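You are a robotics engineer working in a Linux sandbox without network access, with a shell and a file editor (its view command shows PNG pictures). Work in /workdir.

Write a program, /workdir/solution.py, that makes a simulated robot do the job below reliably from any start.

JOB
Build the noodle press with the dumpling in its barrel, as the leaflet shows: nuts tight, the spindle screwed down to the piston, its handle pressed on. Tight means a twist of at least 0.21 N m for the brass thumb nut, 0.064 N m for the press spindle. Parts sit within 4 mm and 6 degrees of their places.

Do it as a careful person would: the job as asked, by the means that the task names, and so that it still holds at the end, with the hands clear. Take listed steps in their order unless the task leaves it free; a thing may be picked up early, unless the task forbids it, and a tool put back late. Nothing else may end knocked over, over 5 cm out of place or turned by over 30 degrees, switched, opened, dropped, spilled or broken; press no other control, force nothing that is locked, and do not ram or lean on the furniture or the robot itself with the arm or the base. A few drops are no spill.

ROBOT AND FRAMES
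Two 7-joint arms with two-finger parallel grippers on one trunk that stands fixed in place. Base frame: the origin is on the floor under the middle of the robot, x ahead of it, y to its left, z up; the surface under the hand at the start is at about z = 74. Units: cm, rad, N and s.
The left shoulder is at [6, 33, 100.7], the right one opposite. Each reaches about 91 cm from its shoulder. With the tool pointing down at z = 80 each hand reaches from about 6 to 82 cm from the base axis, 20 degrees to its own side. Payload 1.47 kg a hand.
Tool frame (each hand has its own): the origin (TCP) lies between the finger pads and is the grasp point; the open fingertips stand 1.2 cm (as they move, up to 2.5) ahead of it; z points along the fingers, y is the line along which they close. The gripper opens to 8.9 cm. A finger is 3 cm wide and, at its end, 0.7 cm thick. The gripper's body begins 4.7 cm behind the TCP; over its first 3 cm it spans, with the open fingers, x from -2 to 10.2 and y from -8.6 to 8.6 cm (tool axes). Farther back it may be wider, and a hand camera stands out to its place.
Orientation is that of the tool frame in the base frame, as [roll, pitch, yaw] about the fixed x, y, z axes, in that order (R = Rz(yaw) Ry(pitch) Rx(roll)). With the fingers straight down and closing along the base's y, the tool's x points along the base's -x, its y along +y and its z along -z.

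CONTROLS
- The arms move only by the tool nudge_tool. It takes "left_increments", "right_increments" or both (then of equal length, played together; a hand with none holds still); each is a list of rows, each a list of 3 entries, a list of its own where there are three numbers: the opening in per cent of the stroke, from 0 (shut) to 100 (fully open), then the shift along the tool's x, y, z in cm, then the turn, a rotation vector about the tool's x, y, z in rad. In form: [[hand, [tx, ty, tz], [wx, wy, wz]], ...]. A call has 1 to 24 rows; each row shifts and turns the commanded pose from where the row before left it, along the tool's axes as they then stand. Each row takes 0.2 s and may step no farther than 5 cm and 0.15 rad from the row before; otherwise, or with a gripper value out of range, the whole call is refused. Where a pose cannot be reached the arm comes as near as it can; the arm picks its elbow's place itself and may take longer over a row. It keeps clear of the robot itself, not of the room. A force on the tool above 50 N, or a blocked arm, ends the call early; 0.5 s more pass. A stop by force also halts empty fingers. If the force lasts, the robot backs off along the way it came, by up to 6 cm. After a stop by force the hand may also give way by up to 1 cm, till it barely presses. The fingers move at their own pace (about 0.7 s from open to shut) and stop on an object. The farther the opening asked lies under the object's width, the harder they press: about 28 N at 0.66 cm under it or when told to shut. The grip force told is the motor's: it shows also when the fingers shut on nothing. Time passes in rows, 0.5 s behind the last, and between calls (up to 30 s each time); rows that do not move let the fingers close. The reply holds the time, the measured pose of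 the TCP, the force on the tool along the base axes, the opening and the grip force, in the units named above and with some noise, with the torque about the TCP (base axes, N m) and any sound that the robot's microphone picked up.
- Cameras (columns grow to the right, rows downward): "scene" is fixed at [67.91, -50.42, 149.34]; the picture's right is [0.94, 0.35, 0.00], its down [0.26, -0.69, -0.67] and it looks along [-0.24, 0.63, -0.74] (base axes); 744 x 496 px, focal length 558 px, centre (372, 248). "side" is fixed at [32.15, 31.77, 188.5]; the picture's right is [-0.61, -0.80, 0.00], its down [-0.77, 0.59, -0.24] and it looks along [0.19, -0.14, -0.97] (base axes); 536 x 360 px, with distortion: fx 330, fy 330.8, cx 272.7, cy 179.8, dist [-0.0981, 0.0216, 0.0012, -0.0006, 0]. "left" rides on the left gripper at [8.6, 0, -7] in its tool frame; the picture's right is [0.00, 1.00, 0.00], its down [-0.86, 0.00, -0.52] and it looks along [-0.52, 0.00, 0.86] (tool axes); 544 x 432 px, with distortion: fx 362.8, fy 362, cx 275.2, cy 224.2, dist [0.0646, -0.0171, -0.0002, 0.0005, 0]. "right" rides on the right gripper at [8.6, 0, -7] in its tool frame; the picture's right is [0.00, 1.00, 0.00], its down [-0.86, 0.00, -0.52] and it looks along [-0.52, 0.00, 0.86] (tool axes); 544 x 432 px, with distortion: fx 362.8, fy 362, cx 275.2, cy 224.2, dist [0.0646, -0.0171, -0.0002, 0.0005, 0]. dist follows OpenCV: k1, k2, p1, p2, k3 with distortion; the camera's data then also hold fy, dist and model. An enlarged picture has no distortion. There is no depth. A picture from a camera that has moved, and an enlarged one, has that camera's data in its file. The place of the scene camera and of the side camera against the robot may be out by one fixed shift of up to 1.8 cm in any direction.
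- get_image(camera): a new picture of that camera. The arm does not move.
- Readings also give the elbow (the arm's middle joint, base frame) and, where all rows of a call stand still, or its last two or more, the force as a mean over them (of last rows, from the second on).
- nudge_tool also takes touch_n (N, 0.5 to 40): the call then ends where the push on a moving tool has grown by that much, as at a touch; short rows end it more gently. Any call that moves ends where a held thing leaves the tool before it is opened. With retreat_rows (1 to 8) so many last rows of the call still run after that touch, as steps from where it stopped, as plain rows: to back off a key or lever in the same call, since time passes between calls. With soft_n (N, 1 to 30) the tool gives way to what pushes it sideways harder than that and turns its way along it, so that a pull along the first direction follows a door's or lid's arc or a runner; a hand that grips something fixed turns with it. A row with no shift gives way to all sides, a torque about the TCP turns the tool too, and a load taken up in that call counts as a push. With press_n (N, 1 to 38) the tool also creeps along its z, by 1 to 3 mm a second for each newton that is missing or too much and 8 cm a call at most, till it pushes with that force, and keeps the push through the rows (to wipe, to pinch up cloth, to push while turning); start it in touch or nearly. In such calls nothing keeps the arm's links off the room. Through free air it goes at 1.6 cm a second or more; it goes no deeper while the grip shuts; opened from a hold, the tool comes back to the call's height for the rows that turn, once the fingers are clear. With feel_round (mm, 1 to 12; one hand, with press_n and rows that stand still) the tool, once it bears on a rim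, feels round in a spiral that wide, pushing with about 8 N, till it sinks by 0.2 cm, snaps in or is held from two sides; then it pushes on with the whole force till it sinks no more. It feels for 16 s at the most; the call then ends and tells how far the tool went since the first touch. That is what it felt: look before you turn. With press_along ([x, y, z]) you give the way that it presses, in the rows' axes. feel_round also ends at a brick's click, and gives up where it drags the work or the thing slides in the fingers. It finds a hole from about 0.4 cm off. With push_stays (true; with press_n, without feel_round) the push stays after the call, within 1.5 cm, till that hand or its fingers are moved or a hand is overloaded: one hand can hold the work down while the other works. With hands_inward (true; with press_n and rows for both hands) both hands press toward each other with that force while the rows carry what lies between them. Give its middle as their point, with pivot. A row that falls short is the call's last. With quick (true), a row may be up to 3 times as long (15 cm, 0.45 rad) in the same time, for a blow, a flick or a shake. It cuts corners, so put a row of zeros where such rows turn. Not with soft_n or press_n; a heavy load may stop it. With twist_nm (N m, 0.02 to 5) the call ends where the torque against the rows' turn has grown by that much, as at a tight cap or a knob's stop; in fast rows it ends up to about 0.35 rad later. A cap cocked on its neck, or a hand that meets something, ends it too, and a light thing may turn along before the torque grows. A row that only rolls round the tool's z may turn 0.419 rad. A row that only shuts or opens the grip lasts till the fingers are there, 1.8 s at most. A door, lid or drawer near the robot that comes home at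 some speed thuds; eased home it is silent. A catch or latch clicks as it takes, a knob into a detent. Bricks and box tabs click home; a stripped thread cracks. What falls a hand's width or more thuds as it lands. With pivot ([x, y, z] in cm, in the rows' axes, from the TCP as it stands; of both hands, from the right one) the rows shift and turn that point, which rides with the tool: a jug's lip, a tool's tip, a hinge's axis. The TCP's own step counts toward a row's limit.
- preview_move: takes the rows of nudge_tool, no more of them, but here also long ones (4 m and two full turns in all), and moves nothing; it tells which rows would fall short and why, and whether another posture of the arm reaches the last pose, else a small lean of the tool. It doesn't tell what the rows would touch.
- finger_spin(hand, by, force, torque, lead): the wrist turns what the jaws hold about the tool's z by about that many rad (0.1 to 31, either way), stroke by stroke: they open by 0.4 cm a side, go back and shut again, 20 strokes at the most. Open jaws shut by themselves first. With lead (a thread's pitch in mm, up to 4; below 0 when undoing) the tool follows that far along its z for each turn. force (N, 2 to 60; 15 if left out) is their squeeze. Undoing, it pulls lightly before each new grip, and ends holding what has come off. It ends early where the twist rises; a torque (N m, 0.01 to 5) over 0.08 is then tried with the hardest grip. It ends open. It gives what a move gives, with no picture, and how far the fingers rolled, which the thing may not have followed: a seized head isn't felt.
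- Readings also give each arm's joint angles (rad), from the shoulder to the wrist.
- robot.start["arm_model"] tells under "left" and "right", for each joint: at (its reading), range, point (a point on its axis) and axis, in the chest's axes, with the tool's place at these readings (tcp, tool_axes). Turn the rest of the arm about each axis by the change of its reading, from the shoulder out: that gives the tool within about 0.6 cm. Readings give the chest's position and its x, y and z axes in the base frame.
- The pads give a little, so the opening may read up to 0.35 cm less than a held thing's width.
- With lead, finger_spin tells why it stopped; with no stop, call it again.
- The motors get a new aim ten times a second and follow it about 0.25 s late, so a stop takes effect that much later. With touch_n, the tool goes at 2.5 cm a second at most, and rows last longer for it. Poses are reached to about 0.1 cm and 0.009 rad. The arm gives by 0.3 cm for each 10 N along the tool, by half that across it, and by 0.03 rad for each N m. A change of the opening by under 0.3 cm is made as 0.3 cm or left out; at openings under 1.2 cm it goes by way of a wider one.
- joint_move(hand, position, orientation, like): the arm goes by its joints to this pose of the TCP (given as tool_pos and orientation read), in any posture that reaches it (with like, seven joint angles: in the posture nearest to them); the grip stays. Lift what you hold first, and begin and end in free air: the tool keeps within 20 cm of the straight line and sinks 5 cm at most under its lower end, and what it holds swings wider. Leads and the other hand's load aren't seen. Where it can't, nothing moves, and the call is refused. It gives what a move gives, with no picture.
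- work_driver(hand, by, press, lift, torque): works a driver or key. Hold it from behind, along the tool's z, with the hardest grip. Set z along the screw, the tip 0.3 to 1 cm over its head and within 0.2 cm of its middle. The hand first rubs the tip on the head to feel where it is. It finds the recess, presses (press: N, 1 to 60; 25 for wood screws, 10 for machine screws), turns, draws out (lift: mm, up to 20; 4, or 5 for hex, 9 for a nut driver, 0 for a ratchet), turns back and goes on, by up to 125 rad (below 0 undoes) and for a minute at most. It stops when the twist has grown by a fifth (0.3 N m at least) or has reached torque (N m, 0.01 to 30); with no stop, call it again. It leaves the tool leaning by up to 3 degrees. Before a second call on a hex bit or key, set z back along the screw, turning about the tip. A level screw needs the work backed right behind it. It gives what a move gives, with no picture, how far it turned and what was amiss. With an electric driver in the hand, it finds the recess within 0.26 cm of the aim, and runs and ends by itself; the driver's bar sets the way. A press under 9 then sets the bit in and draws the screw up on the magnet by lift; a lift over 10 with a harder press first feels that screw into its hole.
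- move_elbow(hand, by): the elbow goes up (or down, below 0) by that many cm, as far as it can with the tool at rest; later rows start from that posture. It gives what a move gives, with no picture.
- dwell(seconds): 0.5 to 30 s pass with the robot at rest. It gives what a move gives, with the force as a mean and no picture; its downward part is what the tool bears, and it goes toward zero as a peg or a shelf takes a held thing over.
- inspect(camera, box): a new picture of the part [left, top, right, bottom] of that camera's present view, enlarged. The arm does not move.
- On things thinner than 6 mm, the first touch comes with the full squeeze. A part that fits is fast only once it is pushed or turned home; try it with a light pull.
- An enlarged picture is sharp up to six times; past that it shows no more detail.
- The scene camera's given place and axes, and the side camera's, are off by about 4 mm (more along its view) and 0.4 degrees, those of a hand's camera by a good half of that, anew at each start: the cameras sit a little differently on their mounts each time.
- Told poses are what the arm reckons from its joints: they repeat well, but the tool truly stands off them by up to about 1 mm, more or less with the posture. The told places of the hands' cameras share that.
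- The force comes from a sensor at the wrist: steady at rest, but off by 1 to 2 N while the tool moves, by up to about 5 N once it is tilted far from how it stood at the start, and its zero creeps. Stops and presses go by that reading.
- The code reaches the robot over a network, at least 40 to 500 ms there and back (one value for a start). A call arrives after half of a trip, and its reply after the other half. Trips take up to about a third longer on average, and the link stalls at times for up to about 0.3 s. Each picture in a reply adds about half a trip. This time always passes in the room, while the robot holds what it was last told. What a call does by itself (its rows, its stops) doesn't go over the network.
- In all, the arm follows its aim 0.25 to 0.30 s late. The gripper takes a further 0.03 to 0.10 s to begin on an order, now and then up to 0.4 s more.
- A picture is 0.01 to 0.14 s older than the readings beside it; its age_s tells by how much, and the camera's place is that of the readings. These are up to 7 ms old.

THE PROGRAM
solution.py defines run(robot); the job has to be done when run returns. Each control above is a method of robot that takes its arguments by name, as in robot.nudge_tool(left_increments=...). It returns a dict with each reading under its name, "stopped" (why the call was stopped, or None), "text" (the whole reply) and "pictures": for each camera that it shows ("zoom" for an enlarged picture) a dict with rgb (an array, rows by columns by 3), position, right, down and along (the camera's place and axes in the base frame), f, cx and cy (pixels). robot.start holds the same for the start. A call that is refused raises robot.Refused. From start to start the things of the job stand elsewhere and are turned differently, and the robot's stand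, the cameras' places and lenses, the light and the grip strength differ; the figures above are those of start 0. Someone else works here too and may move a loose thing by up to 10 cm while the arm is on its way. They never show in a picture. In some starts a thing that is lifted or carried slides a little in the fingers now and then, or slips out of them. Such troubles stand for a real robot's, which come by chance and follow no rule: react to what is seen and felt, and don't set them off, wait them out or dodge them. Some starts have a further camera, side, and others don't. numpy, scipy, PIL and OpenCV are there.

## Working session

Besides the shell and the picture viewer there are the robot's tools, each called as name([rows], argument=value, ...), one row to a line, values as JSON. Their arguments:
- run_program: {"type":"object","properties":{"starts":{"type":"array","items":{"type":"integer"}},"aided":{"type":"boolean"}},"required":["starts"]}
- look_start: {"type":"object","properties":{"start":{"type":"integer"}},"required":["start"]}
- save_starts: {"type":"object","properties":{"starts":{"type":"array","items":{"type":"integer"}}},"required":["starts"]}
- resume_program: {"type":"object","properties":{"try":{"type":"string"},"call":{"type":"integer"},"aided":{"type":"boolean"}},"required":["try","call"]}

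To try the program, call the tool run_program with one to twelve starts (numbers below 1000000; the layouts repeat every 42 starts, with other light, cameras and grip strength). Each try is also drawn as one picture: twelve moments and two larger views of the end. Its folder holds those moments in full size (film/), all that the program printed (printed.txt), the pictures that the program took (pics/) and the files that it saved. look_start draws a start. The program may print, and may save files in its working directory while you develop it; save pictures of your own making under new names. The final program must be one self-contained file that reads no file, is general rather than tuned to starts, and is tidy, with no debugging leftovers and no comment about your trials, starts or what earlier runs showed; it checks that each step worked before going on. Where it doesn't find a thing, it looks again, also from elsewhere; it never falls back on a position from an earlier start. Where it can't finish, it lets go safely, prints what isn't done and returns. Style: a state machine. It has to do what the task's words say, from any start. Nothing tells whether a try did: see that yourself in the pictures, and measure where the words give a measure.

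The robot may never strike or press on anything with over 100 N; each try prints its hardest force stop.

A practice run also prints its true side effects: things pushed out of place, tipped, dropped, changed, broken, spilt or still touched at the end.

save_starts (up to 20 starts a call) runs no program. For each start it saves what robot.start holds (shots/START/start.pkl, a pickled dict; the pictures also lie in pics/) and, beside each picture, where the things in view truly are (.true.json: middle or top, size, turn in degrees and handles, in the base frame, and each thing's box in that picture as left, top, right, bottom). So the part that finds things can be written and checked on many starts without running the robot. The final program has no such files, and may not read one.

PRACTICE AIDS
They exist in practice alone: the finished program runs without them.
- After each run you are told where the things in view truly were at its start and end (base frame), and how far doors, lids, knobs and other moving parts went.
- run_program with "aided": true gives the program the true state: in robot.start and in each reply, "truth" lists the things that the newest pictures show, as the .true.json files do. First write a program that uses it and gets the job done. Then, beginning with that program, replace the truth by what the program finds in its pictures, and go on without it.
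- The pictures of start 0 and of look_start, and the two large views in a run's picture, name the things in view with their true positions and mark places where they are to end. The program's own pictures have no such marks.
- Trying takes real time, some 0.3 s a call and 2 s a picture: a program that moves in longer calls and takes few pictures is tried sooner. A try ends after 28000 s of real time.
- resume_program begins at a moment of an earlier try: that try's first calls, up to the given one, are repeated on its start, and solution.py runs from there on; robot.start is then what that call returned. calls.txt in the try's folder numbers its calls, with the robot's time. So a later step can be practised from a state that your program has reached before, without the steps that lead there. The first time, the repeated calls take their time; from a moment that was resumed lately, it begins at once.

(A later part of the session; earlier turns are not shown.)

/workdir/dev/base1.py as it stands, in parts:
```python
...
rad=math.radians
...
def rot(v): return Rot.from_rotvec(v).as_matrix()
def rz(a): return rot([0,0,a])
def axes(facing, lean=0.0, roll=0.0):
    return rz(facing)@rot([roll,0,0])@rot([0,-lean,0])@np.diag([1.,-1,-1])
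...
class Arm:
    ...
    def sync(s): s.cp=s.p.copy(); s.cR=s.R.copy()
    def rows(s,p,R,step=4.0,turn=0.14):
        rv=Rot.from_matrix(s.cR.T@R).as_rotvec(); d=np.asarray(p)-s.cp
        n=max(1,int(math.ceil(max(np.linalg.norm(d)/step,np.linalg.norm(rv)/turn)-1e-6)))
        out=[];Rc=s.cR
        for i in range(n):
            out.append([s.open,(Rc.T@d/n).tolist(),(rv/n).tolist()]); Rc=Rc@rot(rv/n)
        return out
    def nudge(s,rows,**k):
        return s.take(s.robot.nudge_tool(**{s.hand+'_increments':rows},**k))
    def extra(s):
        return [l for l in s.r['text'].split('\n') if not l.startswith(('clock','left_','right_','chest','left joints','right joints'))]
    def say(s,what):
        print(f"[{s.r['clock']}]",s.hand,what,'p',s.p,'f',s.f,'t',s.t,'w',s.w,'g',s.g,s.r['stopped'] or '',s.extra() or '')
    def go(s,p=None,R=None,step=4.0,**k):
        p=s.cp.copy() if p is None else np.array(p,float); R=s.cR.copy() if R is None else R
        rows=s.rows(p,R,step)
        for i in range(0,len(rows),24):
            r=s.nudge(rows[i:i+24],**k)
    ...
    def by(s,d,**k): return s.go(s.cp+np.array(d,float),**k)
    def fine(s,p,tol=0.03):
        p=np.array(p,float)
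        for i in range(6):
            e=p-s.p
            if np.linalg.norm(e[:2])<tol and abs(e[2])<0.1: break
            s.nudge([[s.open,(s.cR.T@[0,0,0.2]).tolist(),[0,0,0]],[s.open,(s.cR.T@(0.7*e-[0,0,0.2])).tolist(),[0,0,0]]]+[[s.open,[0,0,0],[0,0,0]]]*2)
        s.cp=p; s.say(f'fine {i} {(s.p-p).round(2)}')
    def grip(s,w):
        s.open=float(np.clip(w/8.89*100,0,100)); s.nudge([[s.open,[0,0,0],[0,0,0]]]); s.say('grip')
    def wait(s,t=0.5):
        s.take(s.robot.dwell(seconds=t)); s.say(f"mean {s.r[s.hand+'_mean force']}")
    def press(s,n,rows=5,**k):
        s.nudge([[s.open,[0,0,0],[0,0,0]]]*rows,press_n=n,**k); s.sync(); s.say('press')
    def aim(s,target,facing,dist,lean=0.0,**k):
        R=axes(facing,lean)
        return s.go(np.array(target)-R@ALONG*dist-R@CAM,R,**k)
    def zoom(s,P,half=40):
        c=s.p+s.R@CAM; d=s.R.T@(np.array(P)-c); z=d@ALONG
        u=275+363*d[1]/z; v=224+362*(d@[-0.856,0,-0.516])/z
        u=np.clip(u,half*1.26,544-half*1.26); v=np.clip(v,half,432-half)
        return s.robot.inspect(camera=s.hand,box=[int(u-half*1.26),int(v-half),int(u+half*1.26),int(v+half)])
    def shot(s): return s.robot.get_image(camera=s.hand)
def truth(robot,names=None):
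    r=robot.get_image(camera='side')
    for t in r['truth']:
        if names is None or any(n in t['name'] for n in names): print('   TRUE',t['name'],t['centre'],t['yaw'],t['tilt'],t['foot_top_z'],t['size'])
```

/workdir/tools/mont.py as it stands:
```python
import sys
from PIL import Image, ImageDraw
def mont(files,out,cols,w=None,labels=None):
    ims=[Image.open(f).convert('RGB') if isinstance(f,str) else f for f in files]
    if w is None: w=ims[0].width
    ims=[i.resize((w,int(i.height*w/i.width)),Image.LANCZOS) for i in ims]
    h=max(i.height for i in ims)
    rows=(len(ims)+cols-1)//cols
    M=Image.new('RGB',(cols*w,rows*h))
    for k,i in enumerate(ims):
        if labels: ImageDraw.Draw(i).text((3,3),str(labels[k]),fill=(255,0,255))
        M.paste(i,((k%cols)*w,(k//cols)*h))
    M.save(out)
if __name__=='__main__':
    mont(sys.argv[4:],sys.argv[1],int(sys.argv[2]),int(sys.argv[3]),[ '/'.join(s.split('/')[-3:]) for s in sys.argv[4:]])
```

View /workdir/v/a.png

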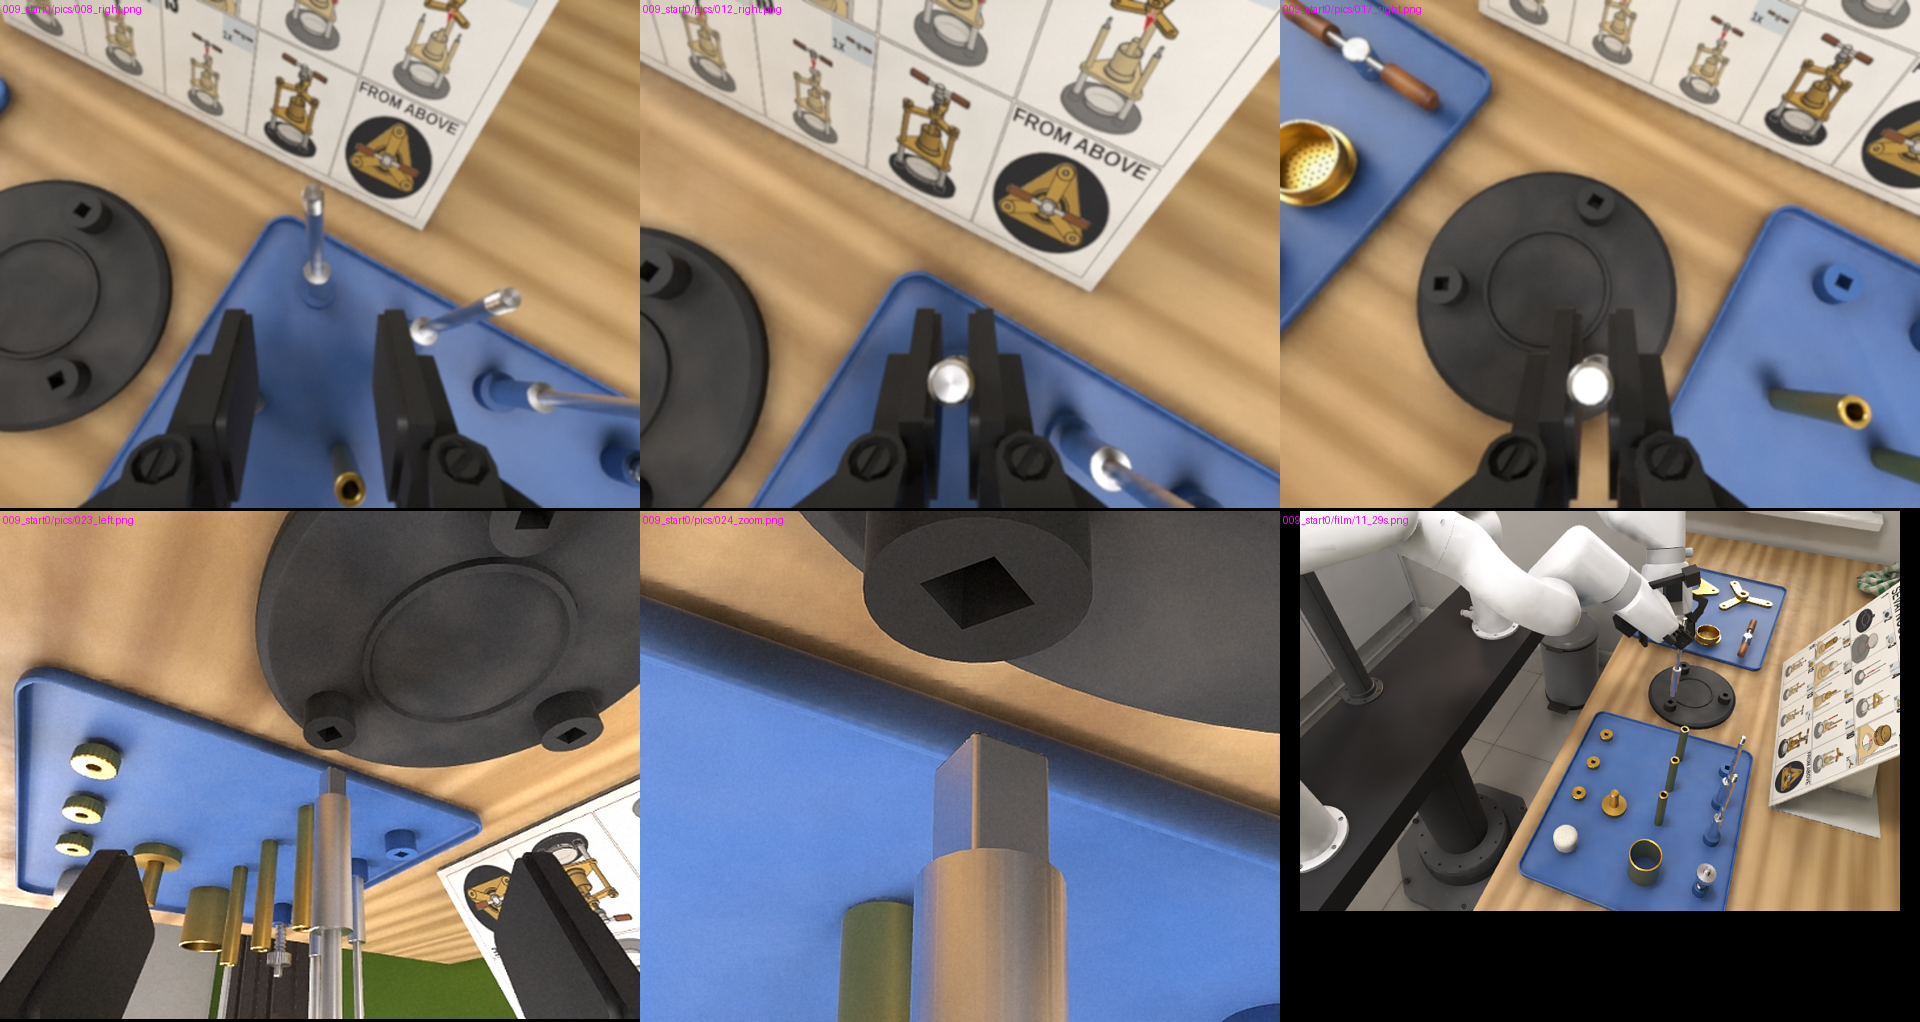

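```bash
cd /workdir; cat > dev/t3.py <<'E'
def run(robot):
    L=Arm(robot,'left'); Q=Arm(robot,'right')
    L.go([45,48,103],axes(rad(70)))
    R=axes(rad(35),rad(45))
    G=np.array([72.2,-8.5,90.0])
    Q.go([50,-20,108],axes(rad(100)))
    Q.go([50,-20,108],axes(rad(35),rad(20)))
    Q.grip(3.0)
    Q.go(G-R[:,2]*10,R)
    Q.go(G-R[:,2]*1.0,step=2); Q.fine(G-R[:,2]*1.0); Q.grip(0); Q.wait()
    Q.by([0,0,4],step=1); Q.wait()
    Q.by([-4,0,4]);Q.by([0,0,5])
    S=np.array([68.5,25,0])
    Q.go(S+[0,0,103]-R[:,2]*1.0)
    Q.go(S+[0,0,93.2]-R[:,2]*1.0); Q.fine(S+[0,0,93.2]-R[:,2]*1.0)
    for fc in (100,150):
        L.aim([68.5,25,77.5],rad(fc),28,lean=rad(-15))
        L.shot(); L.zoom([68.5,25,77.5],36)
    truth(robot,['leg'])
    Q.wait()
    Q.by([0,0,-1.2],step=0.1,touch_n=3); Q.wait()
    L.zoom([68.5,25,77.5],36)
    Q.press(10,feel_round=3,press_along=(R.T@[0,0,-1]).tolist()); Q.wait()
    L.zoom([68.5,25,77.5],36)
    truth(robot,['leg','foot'])
E
cat dev/base1.py dev/t3.py > solution.py
```

```text
(no output)
```

run_program(starts=[0], aided=true)

```text
start 0: the program ran to its end; ended at 61 s after 35 calls; force stops 0; side effects: press leg2 is still touched; picture: runs/010_start0/film.png
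truly, at the start (base frame, cm): cast iron press foot middle [61.2, 25.0, 75.6], turned -90.0 degrees; catch dish middle [49.5, 48.2, 75.2], turned -94.0 degrees; three-cornered plate middle [52.4, 68.5, 74.8], turned -94.0 degrees; three-armed yoke middle [67.8, 67.3, 75.4], turned -94.0 degrees; press leg middle [72.2, 6.5, 84.4], turned -90.0 degrees; brass sleeve middle [62.7, 6.5, 79.1], turned -90.0 degrees; press leg middle [72.2, -1.0, 84.4], turned -90.0 degrees; brass sleeve middle [62.7, -1.0, 79.1], turned -90.0 degrees; press leg middle [72.2, -8.5, 84.4], turned -90.0 degrees; brass sleeve middle [62.7, -8.5, 79.1], turned -90.0 degrees; holed die cup middle [60.4, 46.3, 75.6], turned -94.0 degrees; press barrel middle [62.7, -18.0, 77.5], turned -90.0 degrees; rice dumpling middle [48.7, -18.0, 76.1], turned -90.0 degrees; press piston middle [54.2, -8.5, 77.0], turned -90.0 degrees; brass thumb nut middle [47.2, 6.5, 75.1], turned -90.0 degrees; brass thumb nut middle [47.2, -1.0, 75.1], turned -90.0 degrees
truly, at the end (base frame, cm): cast iron press foot middle [61.2, 25.0, 75.6], turned -90.0 degrees; catch dish middle [49.5, 48.2, 75.2], turned -94.0 degrees; three-cornered plate middle [52.4, 68.5, 74.8], turned -94.0 degrees; three-armed yoke middle [67.8, 67.3, 75.4], turned -94.0 degrees; press leg middle [72.2, 6.5, 84.4], turned -90.0 degrees; brass sleeve middle [62.7, 6.5, 79.1], turned -90.0 degrees; press leg middle [72.2, -1.0, 84.4], turned -90.0 degrees; brass sleeve middle [62.7, -1.0, 79.1], turned -90.0 degrees; press leg middle [68.5, 24.9, 85.5], turned -90.0 degrees; brass sleeve middle [62.7, -8.5, 79.1], turned -90.0 degrees; holed die cup middle [60.4, 46.3, 75.6], turned -94.0 degrees; press barrel middle [62.7, -18.0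, 77.5], turned -90.0 degrees; rice dumpling middle [48.7, -18.0, 76.1], turned -90.0 degrees; press piston middle [54.2, -8.5, 77.0], turned -90.0 degrees; brass thumb nut middle [47.2, 6.5, 75.1], turned -90.0 degrees; brass thumb nut middle [47.2, -1.0, 75.1], turned -90.0 degrees
p [67.6  -8.98 98.69] f [ 0.2  0.7 -1.4] t [-0.08  0.05 -0.05] w 0.8 g 28.4  
[28.2] right go err [-0.    0.06 -0.04] [-0.001 -0.002 -0.002] q [ 1.18  0.31 -0.89  1.87  1.    0.46 -1.  ] p [ 67.62  -8.85 103.67] f [ 0.8  1.2 -1.4] t [-0.12  0.11 -0.05] w 0.8 g 28.0  
[30.6] right go err [ 0.1   0.01 -0.08] [-0.005 -0.002 -0.001] q [ 1.08  1.09 -0.86  0.72  0.78  0.75 -0.08] p [ 68.02  24.6  103.63] f [ 0.6  0.7 -1.1] t [-0.1   0.1  -0.02] w 0.8 g 27.7  
[32.0] right go err [ 0.02 -0.    0.04] [-0.001 -0.002 -0.002] q [ 1.16  1.15 -0.82  0.92  0.9   0.54 -0.2 ] p [67.94 24.59 93.95] f [ 0.8  0.9 -1.4] t [-0.1   0.11 -0.03] w 0.8 g 27.4  
[32.0] right fine 0 [ 0.02 -0.    0.04] p [67.94 24.59 93.95] f [ 0.8  0.9 -1.4] t [-0.1   0.11 -0.03] w 0.8 g 27.4  
[33.6] left go err [-21.24   1.23  13.17] [-0.05   0.257 -0.372] q [ 2.38 -1.79 -0.45  1.9  -1.41  2.69 -3.06] p [ 45.52  36.12 105.55] f [ 0.1 -0.5  0.3] t [0.04 0.   0.  ] w 8.89 g 0.0  ['left hand out of reach, approached as far as the arm can: row 1 (row 1: joint 7 at its end (1 is at the shoulder); short by 3.4 cm and 0.07 rad)']
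[35.8] left go err [-0.03 -0.03 -0.02] [0.004 0.005 0.002] q [ 2.09 -1.79 -1.07  1.98 -1.67  1.87 -2.84] p [59.77 29.99 92.36] f [ 0.9 -0.2  0.2] t [0.02 0.13 0.  ] w 8.89 g 0.1  
   TRUE press leg [72.2, 6.5, 84.4] -90.0 0 [74.5, 94.4] [1.7, 1.7, 19.9]
   TRUE press leg [72.2, -1.0, 84.4] -90.0 0 [74.5, 94.4] [1.7, 1.7, 19.9]
   TRUE press leg [68.6, 25.0, 87.6] -90.0 0 [77.7, 97.6] [1.7, 1.7, 19.9]
[37.4] right mean [0.69, 0.67, -1.36] p [67.99 24.56 93.93] f [ 0.8  0.7 -1.2] t [-0.09  0.13 -0.03] w 0.8 g 28.1  
[40.5] right go err [ 0.03  0.01 -0.07] [ 0.002 -0.003 -0.   ] q [ 1.15  1.17 -0.81  0.93  0.91  0.52 -0.2 ] p [67.95 24.6  92.64] f [-0.4  0.6 -1.5] t [-0.04  0.26  0.01] w 0.8 g 28.3  
[41.6] right mean [-0.53, 0.51, -1.5] p [67.92 24.62 92.67] f [-0.6  0.5 -1.6] t [-0.13  0.26 -0.03] w 0.8 g 27.5  
[59.6] right press p [67.94 24.46 91.68] f [0.3 3.9 5.6] t [0.37 0.06 0.02] w 0.8 g 28.0  ['the right tool went since the first touch: [0.05, -0.16, -0.05]']
[60.7] right mean [0.24, 3.93, 5.5] p [67.94 24.45 91.68] f [0.4 4.  5.7] t [0.34 0.1  0.  ] w 0.8 g 27.9  
   TRUE cast iron press foot [61.2, 25.0, 75.6] -90.0 0 [74.0, 77.2] [19.6, 19.6, 3.2]
   TRUE press leg [72.2, 6.5, 84.4] -90.0 0 [74.5, 94.4] [1.7, 1.7, 19.9]
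   TRUE press leg [72.2, -1.0, 84.4] -90.0 0 [74.5, 94.4] [1.7, 1.7, 19.9]
   TRUE press leg [68.5, 24.9, 85.5] -90.0 1 [75.5, 95.4] [1.7, 1.7, 19.9]
```

```bash
cd /workdir; python3 tools/mont.py v/a.png 3 640 $(ls runs/010_start0/pics/*.png | grep -v /000 | tail -4); tail -8 runs/010_start0/calls.txt; head -12 runs/010_start0/printed.txt
cat > dev/t3.py <<'E'
def run(robot):
    L=Arm(robot,'left'); Q=Arm(robot,'right')
    R=Q.R
    Q.by([0,0.12,0]); Q.wait()
    Q.press(20,rows=10,press_along=(R.T@[0,0,-1]).tolist()); Q.wait()
    truth(robot,['leg'])
    for d in ([0.15,0,0],[0.15,0,0],[0.15,0,0],[-.45,0,0],[-0.15,0,0],[-0.15,0,0],[-0.15,0,0],[0.45,0,0]):
        Q.by(d); Q.wait()
    Q.by([0,0,0.5],step=0.1); Q.wait()
    truth(robot,['leg','foot'])
    Q.by([0,0,-0.6],step=0.1); Q.wait()
    Q.grip(2.5); Q.wait()
    L.zoom([68.5,25,77.5],36)
    truth(robot,['leg','foot'])
E
cat dev/base1.py dev/t3.py > solution.py
```

```text
28 37.4 s dwell
29 40.5 s nudge_tool
30 41.6 s dwell
31 41.7 s inspect
32 59.6 s nudge_tool
33 60.7 s dwell
34 60.8 s inspect
35 61.0 s get_image
[3.0] left go err [  0.4  -11.72   2.59] [ 0.002  0.004 -0.9  ] q [ 2.37 -1.78 -0.47  1.9  -1.39  2.68 -3.06] p [ 45.4   36.28 105.59] f [-0.1  0.  -0.2] t [ 0.   -0.02  0.  ] w 8.89 g 0.0  ["left hand out of reach, approached as far as the arm can: row 8 (row 8: the arm would meet the robot's body; short by 1.0 cm and 0.07 rad)"]
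[5.6] right go err [-0.02 -0.08  0.12] [-0.004  0.002  0.   ] q [ 1.19 -0.11 -0.85  1.79 -0.08  1.42 -1.39] p [ 49.98 -20.08 108.12] f [ 0.4 -0.3  0.5] t [ 0.02  0.05 -0.01] w 8.89 g 0.0  
[8.0] right go err [-0.08  0.02  0.04] [-0.002  0.002  0.002] q [ 0.95 -0.41 -0.6   2.15 -0.17  0.99 -0.19] p [ 49.92 -19.98 108.04] f [0.4 0.6 0.2] t [-0.09  0.06 -0.01] w 8.89 g 0.0  
[9.3] right grip p [ 49.94 -20.02 108.05] f [0.4 0.4 0. ] t [-0.06  0.06 -0.01] w 3.0 g 0.1  
[11.1] right go err [-0.02 -0.07  0.14] [-0.     0.001 -0.002] q [ 1.04  0.3  -0.76  2.    1.27  0.38 -1.32] p [ 66.39 -12.63  97.21] f [0.3 0.8 0.4] t [-0.1   0.05 -0.07] w 3.0 g 0.1  
[12.7] right go err [-0.01 -0.05  0.06] [-0.001  0.001 -0.003] q [ 0.91  0.62 -0.66  1.75  1.51  0.43 -1.42] p [71.61 -8.96 90.77] f [0.4 0.3 0.5] t [-0.06  0.07 -0.02] w 3.0 g 0.0  
[21.3] right fine 5 [-0.01 -0.04  0.02] p [71.61 -8.95 90.73] f [0.5 0.6 0.2] t [-0.07  0.08 -0.02] w 3.0 g 0.0  
[22.3] right grip p [71.61 -8.93 90.72] f [0.4 0.8 0. ] t [-0.01  0.09 -0.01] w 0.8 g 28.3  
[23.4] right mean [0.29, 0.9, 0.02] p [71.61 -8.94 90.73] f [0.1 0.9 0. ] t [ 0.01  0.08 -0.02] w 0.8 g 27.8  
[24.9] right go err [-0.05  0.01  0.02] [ 0.001 -0.002 -0.002] q [ 0.95  0.55 -0.7   1.75  1.36  0.45 -1.28] p [71.57 -8.9  94.73] f [ 0.4  0.9 -1.6] t [-0.08  0.06 -0.05] w 0.8 g 28.3  
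[26.0] right mean [0.49, 0.66, -1.48] p [71.61 -8.99 94.72] f [ 0.6  0.8 -1.4] t [-0.09  0.09 -0.04] w 0.8 g 28.6  
[27.2] right go err [-0.02 -0.07 -0.02] [-0.001 -0.002 -0.002] q [ 1.08  0.37 -0.77  1.91  1.19  0.39 -1.17] p [67.6  -8.98 98.69] f [ 0.2  0.7 -1.4] t [-0.08  0.05 -0.05] w 0.8 g 28.4  
```

View /workdir/v/a.png

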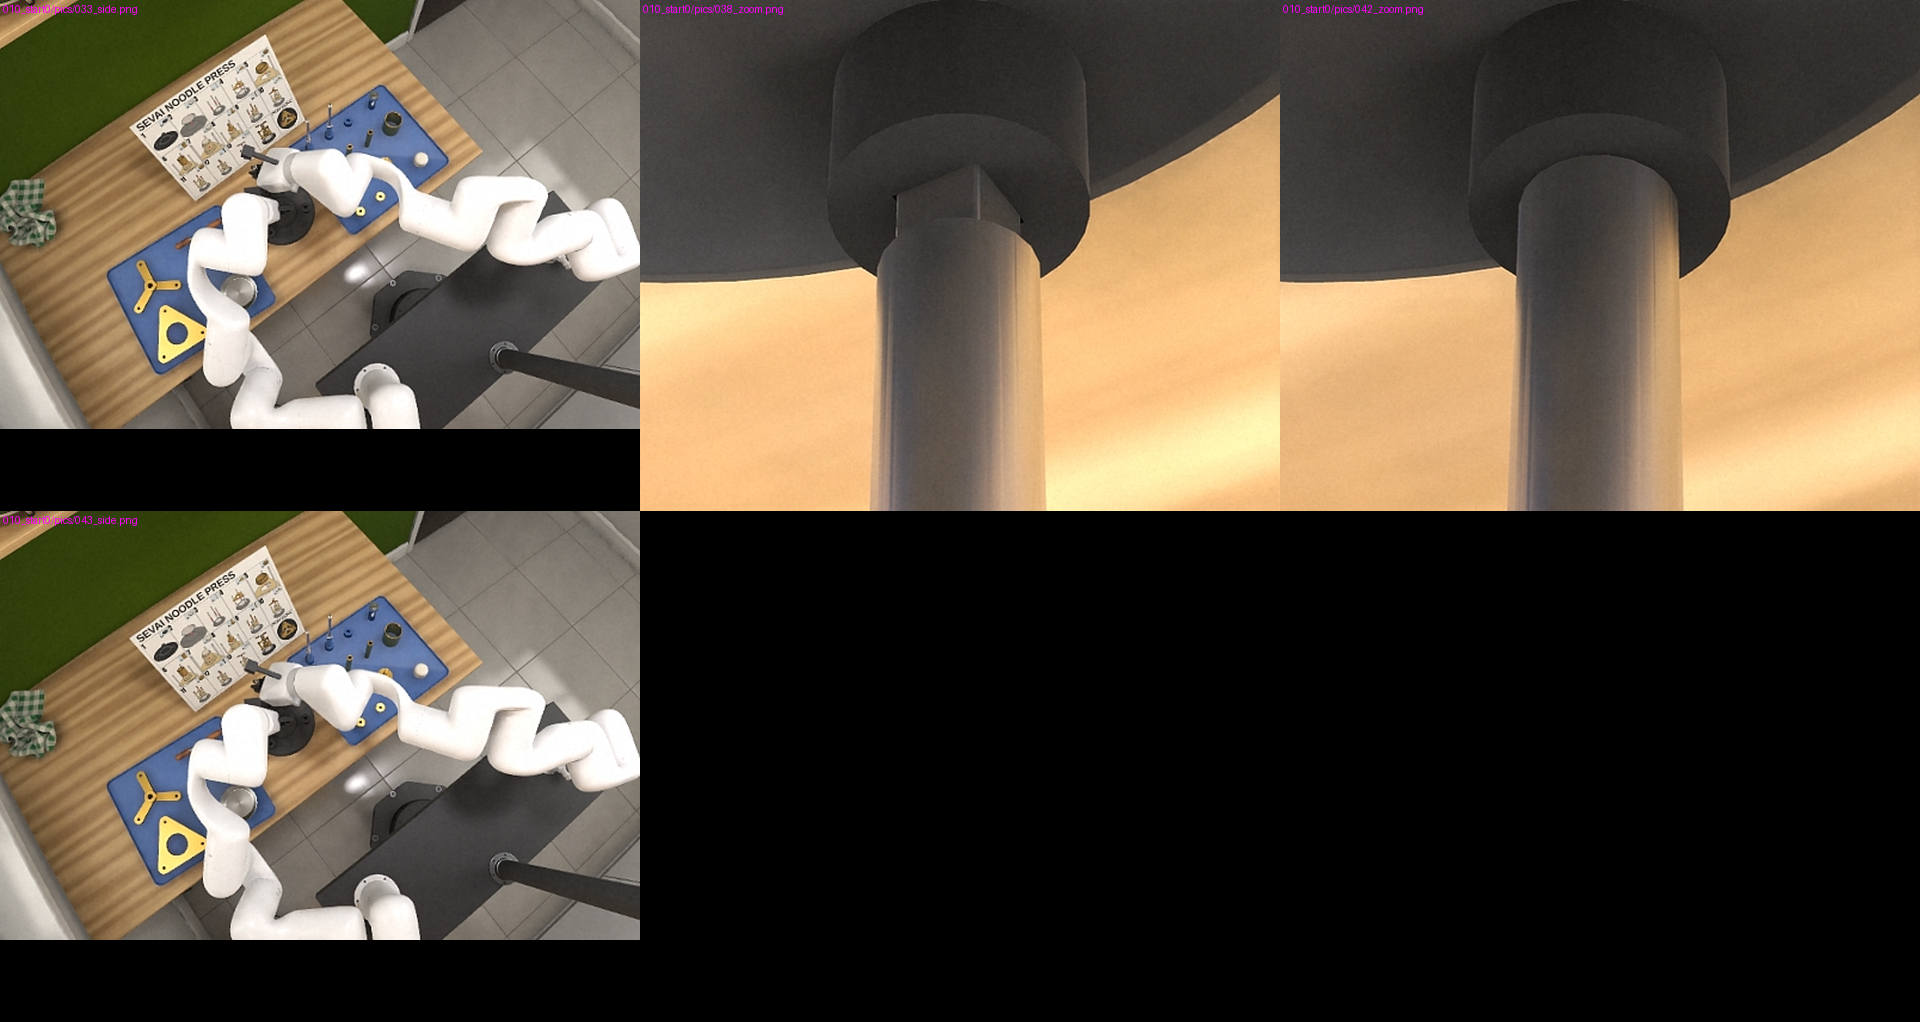

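resume_program(try="010_start0", call=35, aided=true)

```text
start 0: the program ran to its end; ended at 91 s after 30 calls; force stops 0; side effects: none; picture: runs/011_start0/film.png
truly, at the start (base frame, cm): cast iron press foot middle [61.2, 25.0, 75.6], turned -90.0 degrees; catch dish middle [49.5, 48.2, 75.2], turned -94.0 degrees; three-cornered plate middle [52.4, 68.5, 74.8], turned -94.0 degrees; three-armed yoke middle [67.8, 67.3, 75.4], turned -94.0 degrees; press leg middle [72.2, 6.5, 84.4], turned -90.0 degrees; brass sleeve middle [62.7, 6.5, 79.1], turned -90.0 degrees; press leg middle [72.2, -1.0, 84.4], turned -90.0 degrees; brass sleeve middle [62.7, -1.0, 79.1], turned -90.0 degrees; press leg middle [72.2, -8.5, 84.4], turned -90.0 degrees; brass sleeve middle [62.7, -8.5, 79.1], turned -90.0 degrees; holed die cup middle [60.4, 46.3, 75.6], turned -94.0 degrees; press barrel middle [62.7, -18.0, 77.5], turned -90.0 degrees; rice dumpling middle [48.7, -18.0, 76.1], turned -90.0 degrees; press piston middle [54.2, -8.5, 77.0], turned -90.0 degrees; brass thumb nut middle [47.2, 6.5, 75.1], turned -90.0 degrees; brass thumb nut middle [47.2, -1.0, 75.1], turned -90.0 degrees
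truly, at the end (base frame, cm): cast iron press foot middle [61.2, 25.0, 75.6], turned -90.0 degrees; catch dish middle [49.5, 48.2, 75.2], turned -94.0 degrees; three-cornered plate middle [52.4, 68.5, 74.8], turned -94.0 degrees; three-armed yoke middle [67.8, 67.3, 75.4], turned -94.0 degrees; press leg middle [72.2, 6.5, 84.4], turned -90.0 degrees; brass sleeve middle [62.7, 6.5, 79.1], turned -90.0 degrees; press leg middle [72.2, -1.0, 84.4], turned -90.0 degrees; brass sleeve middle [62.7, -1.0, 79.1], turned -90.0 degrees; press leg middle [68.4, 25.0, 85.4], turned -90.0 degrees; brass sleeve middle [62.7, -8.5, 79.1], turned -90.0 degrees; holed die cup middle [60.4, 46.3, 75.6], turned -94.0 degrees; press barrel middle [62.7, -18.0, 77.5], turned -90.0 degrees; rice dumpling middle [48.7, -18.0, 76.1], turned -90.0 degrees; press piston middle [54.2, -8.5, 77.0], turned -90.0 degrees; brass thumb nut middle [47.2, 6.5, 75.1], turned -90.0 degrees; brass thumb nut middle [47.2, -1.0, 75.1], turned -90.0 degrees
 t [ 0.28 -0.1  -0.02] w 0.8 g 27.8  
[76.8] right mean [-0.29, 2.17, 16.61] p [67.97 24.59 91.65] f [-0.3  2.  16.7] t [ 0.3  -0.09 -0.02] w 0.8 g 28.0  
[77.7] right go err [ 0.07 -0.09 -0.03] [-0.004  0.004 -0.   ] q [ 1.15  1.14 -0.72  1.    0.87  0.39 -0.24] p [67.81 24.53 91.64] f [ 0.   2.3 16.8] t [ 0.28 -0.1   0.01] w 0.8 g 27.7  
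[78.8] right mean [-0.24, 2.22, 17.05] p [67.81 24.53 91.64] f [-0.2  2.1 17. ] t [ 0.27 -0.09  0.01] w 0.8 g 27.4  
[79.6] right go err [ 0.14 -0.12 -0.04] [-0.006  0.005 -0.001] q [ 1.16  1.14 -0.72  1.01  0.87  0.39 -0.24] p [67.73 24.5  91.63] f [ 1.8  2.5 16.7] t [ 0.25 -0.17  0.02] w 0.8 g 28.0  
[80.7] right mean [1.76, 2.61, 16.9] p [67.73 24.5  91.63] f [ 1.7  2.7 16.9] t [ 0.22 -0.15 -0.02] w 0.8 g 27.6  
[81.5] right go err [-0.11 -0.07 -0.04] [ 0.    -0.009  0.   ] q [ 1.14  1.15 -0.72  0.98  0.86  0.42 -0.22] p [67.93 24.55 91.63] f [-2.3  1.1 17.4] t [ 0.05  0.2  -0.03] w 0.8 g 27.6  
[82.7] right mean [-2.53, 0.97, 17.65] p [67.93 24.55 91.63] f [-2.6  1.  17.8] t [ 0.05  0.22 -0.02] w 0.8 g 28.3  
[84.3] right go err [-0.1  -0.08 -0.54] [-0.001 -0.009  0.001] q [ 1.14  1.14 -0.72  0.98  0.86  0.42 -0.22] p [67.94 24.54 91.63] f [-1.1  1.9 12.8] t [ 0.19  0.03 -0.03] w 0.8 g 28.3  
[85.4] right mean [-1.16, 1.94, 13.05] p [67.94 24.55 91.63] f [-0.9  2.  13. ] t [ 0.17  0.07 -0.02] w 0.8 g 27.8  
   TRUE cast iron press foot [61.2, 25.0, 75.6] -90.0 0 [74.0, 77.2] [19.6, 19.6, 3.2]
   TRUE press leg [72.2, 6.5, 84.4] -90.0 0 [74.5, 94.4] [1.7, 1.7, 19.9]
   TRUE press leg [72.2, -1.0, 84.4] -90.0 0 [74.5, 94.4] [1.7, 1.7, 19.9]
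   TRUE press leg [68.5, 25.0, 85.5] -90.0 1 [75.5, 95.4] [1.7, 1.7, 19.9]
[87.4] right go err [-0.01  0.    0.6 ] [ 0.001  0.002 -0.001] q [ 1.14  1.14 -0.72  0.98  0.86  0.42 -0.22] p [67.93 24.54 91.63] f [-2.9  1.  18.5] t [ 0.04  0.2  -0.05] w 0.8 g 28.1  
[88.5] right mean [-2.82, 1.01, 18.42] p [67.93 24.54 91.63] f [-2.6  0.8 18.5] t [ 0.06  0.23 -0.01] w 0.8 g 28.2  
[89.9] right grip p [67.92 24.55 91.62] f [0.3 0.6 0.3] t [-0.07  0.05 -0.04] w 2.51 g 0.0  
[91.0] right mean [0.27, 0.74, 0.38] p [67.92 24.55 91.63] f [0.2 0.9 0.4] t [-0.11  0.05 -0.07] w 2.51 g 0.1  
   TRUE cast iron press foot [61.2, 25.0, 75.6] -90.0 0 [74.0, 77.2] [19.6, 19.6, 3.2]
   TRUE press leg [72.2, 6.5, 84.4] -90.0 0 [74.5, 94.4] [1.7, 1.7, 19.9]
   TRUE press leg [72.2, -1.0, 84.4] -90.0 0 [74.5, 94.4] [1.7, 1.7, 19.9]
   TRUE press leg [68.4, 25.0, 85.4] -90.0 0 [75.5, 95.4] [1.7, 1.7, 19.9]
```

```bash
cd /workdir; python3 - <<'E'
s=open('dev/base1.py').read()
old=s[s.index("    def rows(s,p,R"):s.index("    def nudge(s")]
new='''    def rows(s,p,R,step=4.0,turn=0.14):
        d=np.asarray(p)-s.cp
        D=R@s.cR.T
        yaw=math.atan2(D[1,0]-D[0,1],D[0,0]+D[1,1])
        sg=1 if s.hand=='left' else -1
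        az=lambda x: math.atan2(x[1]-33*sg,x[0]-6)
        if abs(yaw)>0.3:
            end=sg*(s.q[6]+(s.q[4]*math.cos(s.q[5]) if 0 else 0))+yaw-(az(p)-az(s.cp))
            if abs(end)>math.pi: yaw-=math.copysign(2*math.pi,end)
        rest=Rot.from_matrix(s.cR.T@rz(-yaw)@R).as_rotvec()
        n=max(1,int(math.ceil(max(np.linalg.norm(d)/step,(abs(yaw)+np.linalg.norm(rest))/turn)-1e-6)))
        out=[];Rc=s.cR
        for i in range(1,n+1):
            Rn=rz(yaw*i/n)@s.cR@rot(rest*i/n)
            out.append([s.open,(Rc.T@d/n).tolist(),Rot.from_matrix(Rc.T@Rn).as_rotvec().tolist()]); Rc=Rn
        return out
'''
s=s.replace(old,new)
s=s.replace("if names is None or any(n in t['name'] for n in names): print","if (names is None or any(n in t['name'] for n in names)): print")
s+='''
def down(a,z,n=3,step=0.08):
    a.go([a.cp[0],a.cp[1],z],step=step,touch_n=n); a.wait()
'''
open('dev/base1.py','w').write(s)
E
cat > dev/t4.py <<'E'
def run(robot):
    L=Arm(robot,'left'); Q=Arm(robot,'right')
    F=np.array([61.2,25,0])
    # dish
    D=np.array([49.5,48.2,0])
    L.go([50,40,100],axes(rad(-90)))
    R=axes(rad(-90),0,rad(-31.7)); print(R[:,2])
    if R[0,2]<0: R=axes(rad(-90),0,rad(31.7))
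    g=np.array([-4.65+0.1,0,75.25])-R[:,2]*2.45
    L.grip(1.3); L.go(D+g-R[:,2]*5,R); L.shot(); L.go(D+g,step=0.5,touch_n=5); L.shot(); L.grip(0); L.wait()
    L.by([0,0,6],step=1); L.wait(); L.shot(); truth(robot,['dish'])
    L.go(F+g+[0,0,6]); L.go(F+g+[0,0,1.5]); L.shot(); down(L,g[2]); truth(robot,['dish'])
    L.grip(1.3); L.by(-R[:,2]*6,step=2); L.shot(); truth(robot,['dish'])
    L.go([45,48,103],axes(rad(70)))
    Q.go([50,-20,108],axes(rad(35),rad(20)))
    for y,fp,dy,ang in ((-8.5,35,0,0),(-1,15,30,120),(6.5,0,60,240)):
        R=axes(rad(fp),rad(45))
        G=np.array([72.2,y,90.0])
        Q.grip(3.0)
        Q.go(G-R[:,2]*7+[0,0,8],R); Q.go(G-R[:,2]*7)
        Q.go(G-R[:,2]*1.0,step=2); Q.grip(0); off=R.T@(G-Q.p)
        Q.by([0,0,4],step=1); Q.by([0,0,8])
        S=F+7.3*np.array([math.cos(rad(ang)),math.sin(rad(ang)),0]); R=axes(rad(fp+dy),rad(45))
        Q.go(S+[0,0,102]-R@off,R)
        Q.go(S+[0,0,93.2]-R@off); Q.fine(S+[0,0,93.2]-R@off)
        down(Q,Q.cp[2]-2.6)
        if Q.p[2]>92.5:
            Q.press(10,feel_round=3,press_along=(R.T@[0,0,-1]).tolist()); Q.wait()
        Q.press(15,rows=8,press_along=(R.T@[0,0,-1]).tolist())
        Q.grip(3.0); Q.by(-R[:,2]*7,step=2); Q.by([0,0,8])
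        truth(robot,['leg'])
    Q.go([50,-20,108],axes(rad(35),rad(20)))
E
cat dev/base1.py dev/t4.py > solution.py
```

```text
(no output)
```

run_program(starts=[0], aided=true)

```text
start 0: the program ran to its end; ended at 146 s after 91 calls; force stops 0; side effects: none; picture: runs/012_start0/film.png
truly, at the start (base frame, cm): cast iron press foot middle [61.2, 25.0, 75.6], turned -90.0 degrees; catch dish middle [49.5, 48.2, 75.2], turned -94.0 degrees; three-cornered plate middle [52.4, 68.5, 74.8], turned -94.0 degrees; three-armed yoke middle [67.8, 67.3, 75.4], turned -94.0 degrees; press leg middle [72.2, 6.5, 84.4], turned -90.0 degrees; brass sleeve middle [62.7, 6.5, 79.1], turned -90.0 degrees; press leg middle [72.2, -1.0, 84.4], turned -90.0 degrees; brass sleeve middle [62.7, -1.0, 79.1], turned -90.0 degrees; press leg middle [72.2, -8.5, 84.4], turned -90.0 degrees; brass sleeve middle [62.7, -8.5, 79.1], turned -90.0 degrees; holed die cup middle [60.4, 46.3, 75.6], turned -94.0 degrees; press barrel middle [62.7, -18.0, 77.5], turned -90.0 degrees; rice dumpling middle [48.7, -18.0, 76.1], turned -90.0 degrees; press piston middle [54.2, -8.5, 77.0], turned -90.0 degrees; brass thumb nut middle [47.2, 6.5, 75.1], turned -90.0 degrees; brass thumb nut middle [47.2, -1.0, 75.1], turned -90.0 degrees
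truly, at the end (base frame, cm): cast iron press foot middle [61.2, 25.0, 75.6], turned -90.0 degrees; catch dish middle [61.1, 25.1, 76.2], turned -96.0 degrees; three-cornered plate middle [52.4, 68.5, 74.8], turned -94.0 degrees; three-armed yoke middle [67.8, 67.3, 75.4], turned -94.0 degrees; press leg middle [57.6, 18.8, 85.4], turned -30.0 degrees; brass sleeve middle [62.7, 6.5, 79.1], turned -90.0 degrees; press leg middle [57.6, 31.2, 85.4], turned -60.0 degrees; brass sleeve middle [62.7, -1.0, 79.1], turned -90.0 degrees; press leg middle [68.4, 25.0, 85.4], turned -90.0 degrees; brass sleeve middle [62.7, -8.5, 79.1], turned -90.0 degrees; holed die cup middle [60.4, 46.3, 75.6], turned -94.0 degrees; press barrel middle [62.7, -18.0, 77.5], turned -90.0 degrees; rice dumpling middle [48.7, -18.0, 76.1], turned -90.0 degrees; press piston middle [54.2, -8.5, 77.0], turned -90.0 degrees; brass thumb nut middle [47.2, 6.5, 75.1], turned -90.0 degrees; brass thumb nut middle [47.2, -1.0, 75.1], turned -90.0 degrees
06  0.03 -0.06] w 0.8 g 27.9  
[116.6] right go err [-0.04  0.01 -0.02] [0. 0. 0.] q [ 1.33  1.03 -1.08  1.4   0.64  0.49  0.38] p [71.48  6.62 94.98] f [ 0.3  0.5 -1.5] t [-0.05  0.04 -0.05] w 0.8 g 28.0  
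[117.7] right go err [ 0.03  0.   -0.11] [ 0.    -0.003 -0.001] q [ 1.32  0.94 -1.13  1.3   0.56  0.65  0.39] p [ 71.55   6.61 102.89] f [ 0.   0.4 -1. ] t [-0.03  0.07 -0.04] w 0.8 g 28.0  
[119.9] right go err [-0.04 -0.06 -0.02] [ 0.005 -0.005 -0.005] q [ 1.13  0.45 -0.44  1.61  0.87  0.48 -0.91] p [ 57.17  18.07 102.99] f [ 0.7  0.8 -1.5] t [-0.1   0.08  0.  ] w 0.8 g 28.2  
[121.2] right go err [ 0.04 -0.15 -0.13] [ 0.003 -0.005 -0.004] q [ 1.06  0.55 -0.32  1.67  1.11  0.34 -1.16] p [57.25 17.98 94.08] f [ 0.5  0.4 -1.5] t [-0.05  0.08  0.03] w 0.8 g 27.9  
[127.1] right fine 4 [ 0.02 -0.02 -0.05] p [57.23 18.11 94.16] f [ 0.1  0.6 -1.1] t [-0.12  0.04 -0.03] w 0.8 g 28.5  
[134.3] right go err [0.04 0.01 0.38] [ 0.003 -0.005 -0.004] q [ 1.02  0.58 -0.27  1.66  1.16  0.31 -1.22] p [57.25 18.14 91.99] f [-0.2  1.   0.8] t [-0.05  0.06 -0.03] w 0.8 g 27.9 stopped in row 6 (right hand): the force on the tool changed by as much as was asked; the commanded pose now lies on the row's line, as far along as the tool got ["stopped in row 6 (right hand): the force on the tool changed by as much as was asked; the commanded pose now lies on the row's line, as far along as the tool got"]
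[135.4] right mean [-0.1, 0.87, 0.75] p [57.25 18.14 91.99] f [-0.1  0.8  0.6] t [-0.06  0.07 -0.02] w 0.8 g 27.7  
[137.7] right press p [57.29 18.19 92.01] f [-2.1 -0.3 13.9] t [-0.16  0.22 -0.03] w 0.8 g 28.2  
[139.7] right grip p [57.29 18.19 92.01] f [0.2 0.4 0.3] t [-0.08  0.03 -0.01] w 3.0 g 0.1  
[141.3] right go err [-0.07 -0.   -1.34] [-0.001 -0.013 -0.001] q [ 1.04  0.38 -0.28  1.86  1.11  0.3  -1.22] p [54.75 13.9  95.62] f [0.  0.4 0.4] t [-0.06  0.02 -0.03] w 3.0 g 0.0  
[142.3] right go err [-0.03 -0.05  0.05] [-0.001 -0.003  0.001] q [ 1.11  0.27 -0.39  1.82  0.81  0.42 -0.92] p [ 54.72  13.85 103.67] f [0.2 0.3 0. ] t [-0.05  0.03  0.  ] w 3.0 g 0.0  
   TRUE press leg [57.6, 18.8, 85.4] -30.0 0 [75.5, 95.4] [1.7, 1.7, 19.9]
   TRUE press leg [57.6, 31.2, 85.4] -60.0 0 [75.5, 95.4] [1.7, 1.7, 19.9]
   TRUE press leg [68.4, 25.0, 85.4] -90.0 0 [75.5, 95.4] [1.7, 1.7, 19.9]
[145.7] right go err [-0.08  0.04 -0.05] [-0.     0.006 -0.   ] q [ 0.89 -0.4  -0.56  2.16 -0.13  0.98 -0.22] p [ 49.92 -19.96 107.95] f [-0.2  0.1  0.5] t [-0.02 -0.01 -0.02] w 3.0 g 0.0
```

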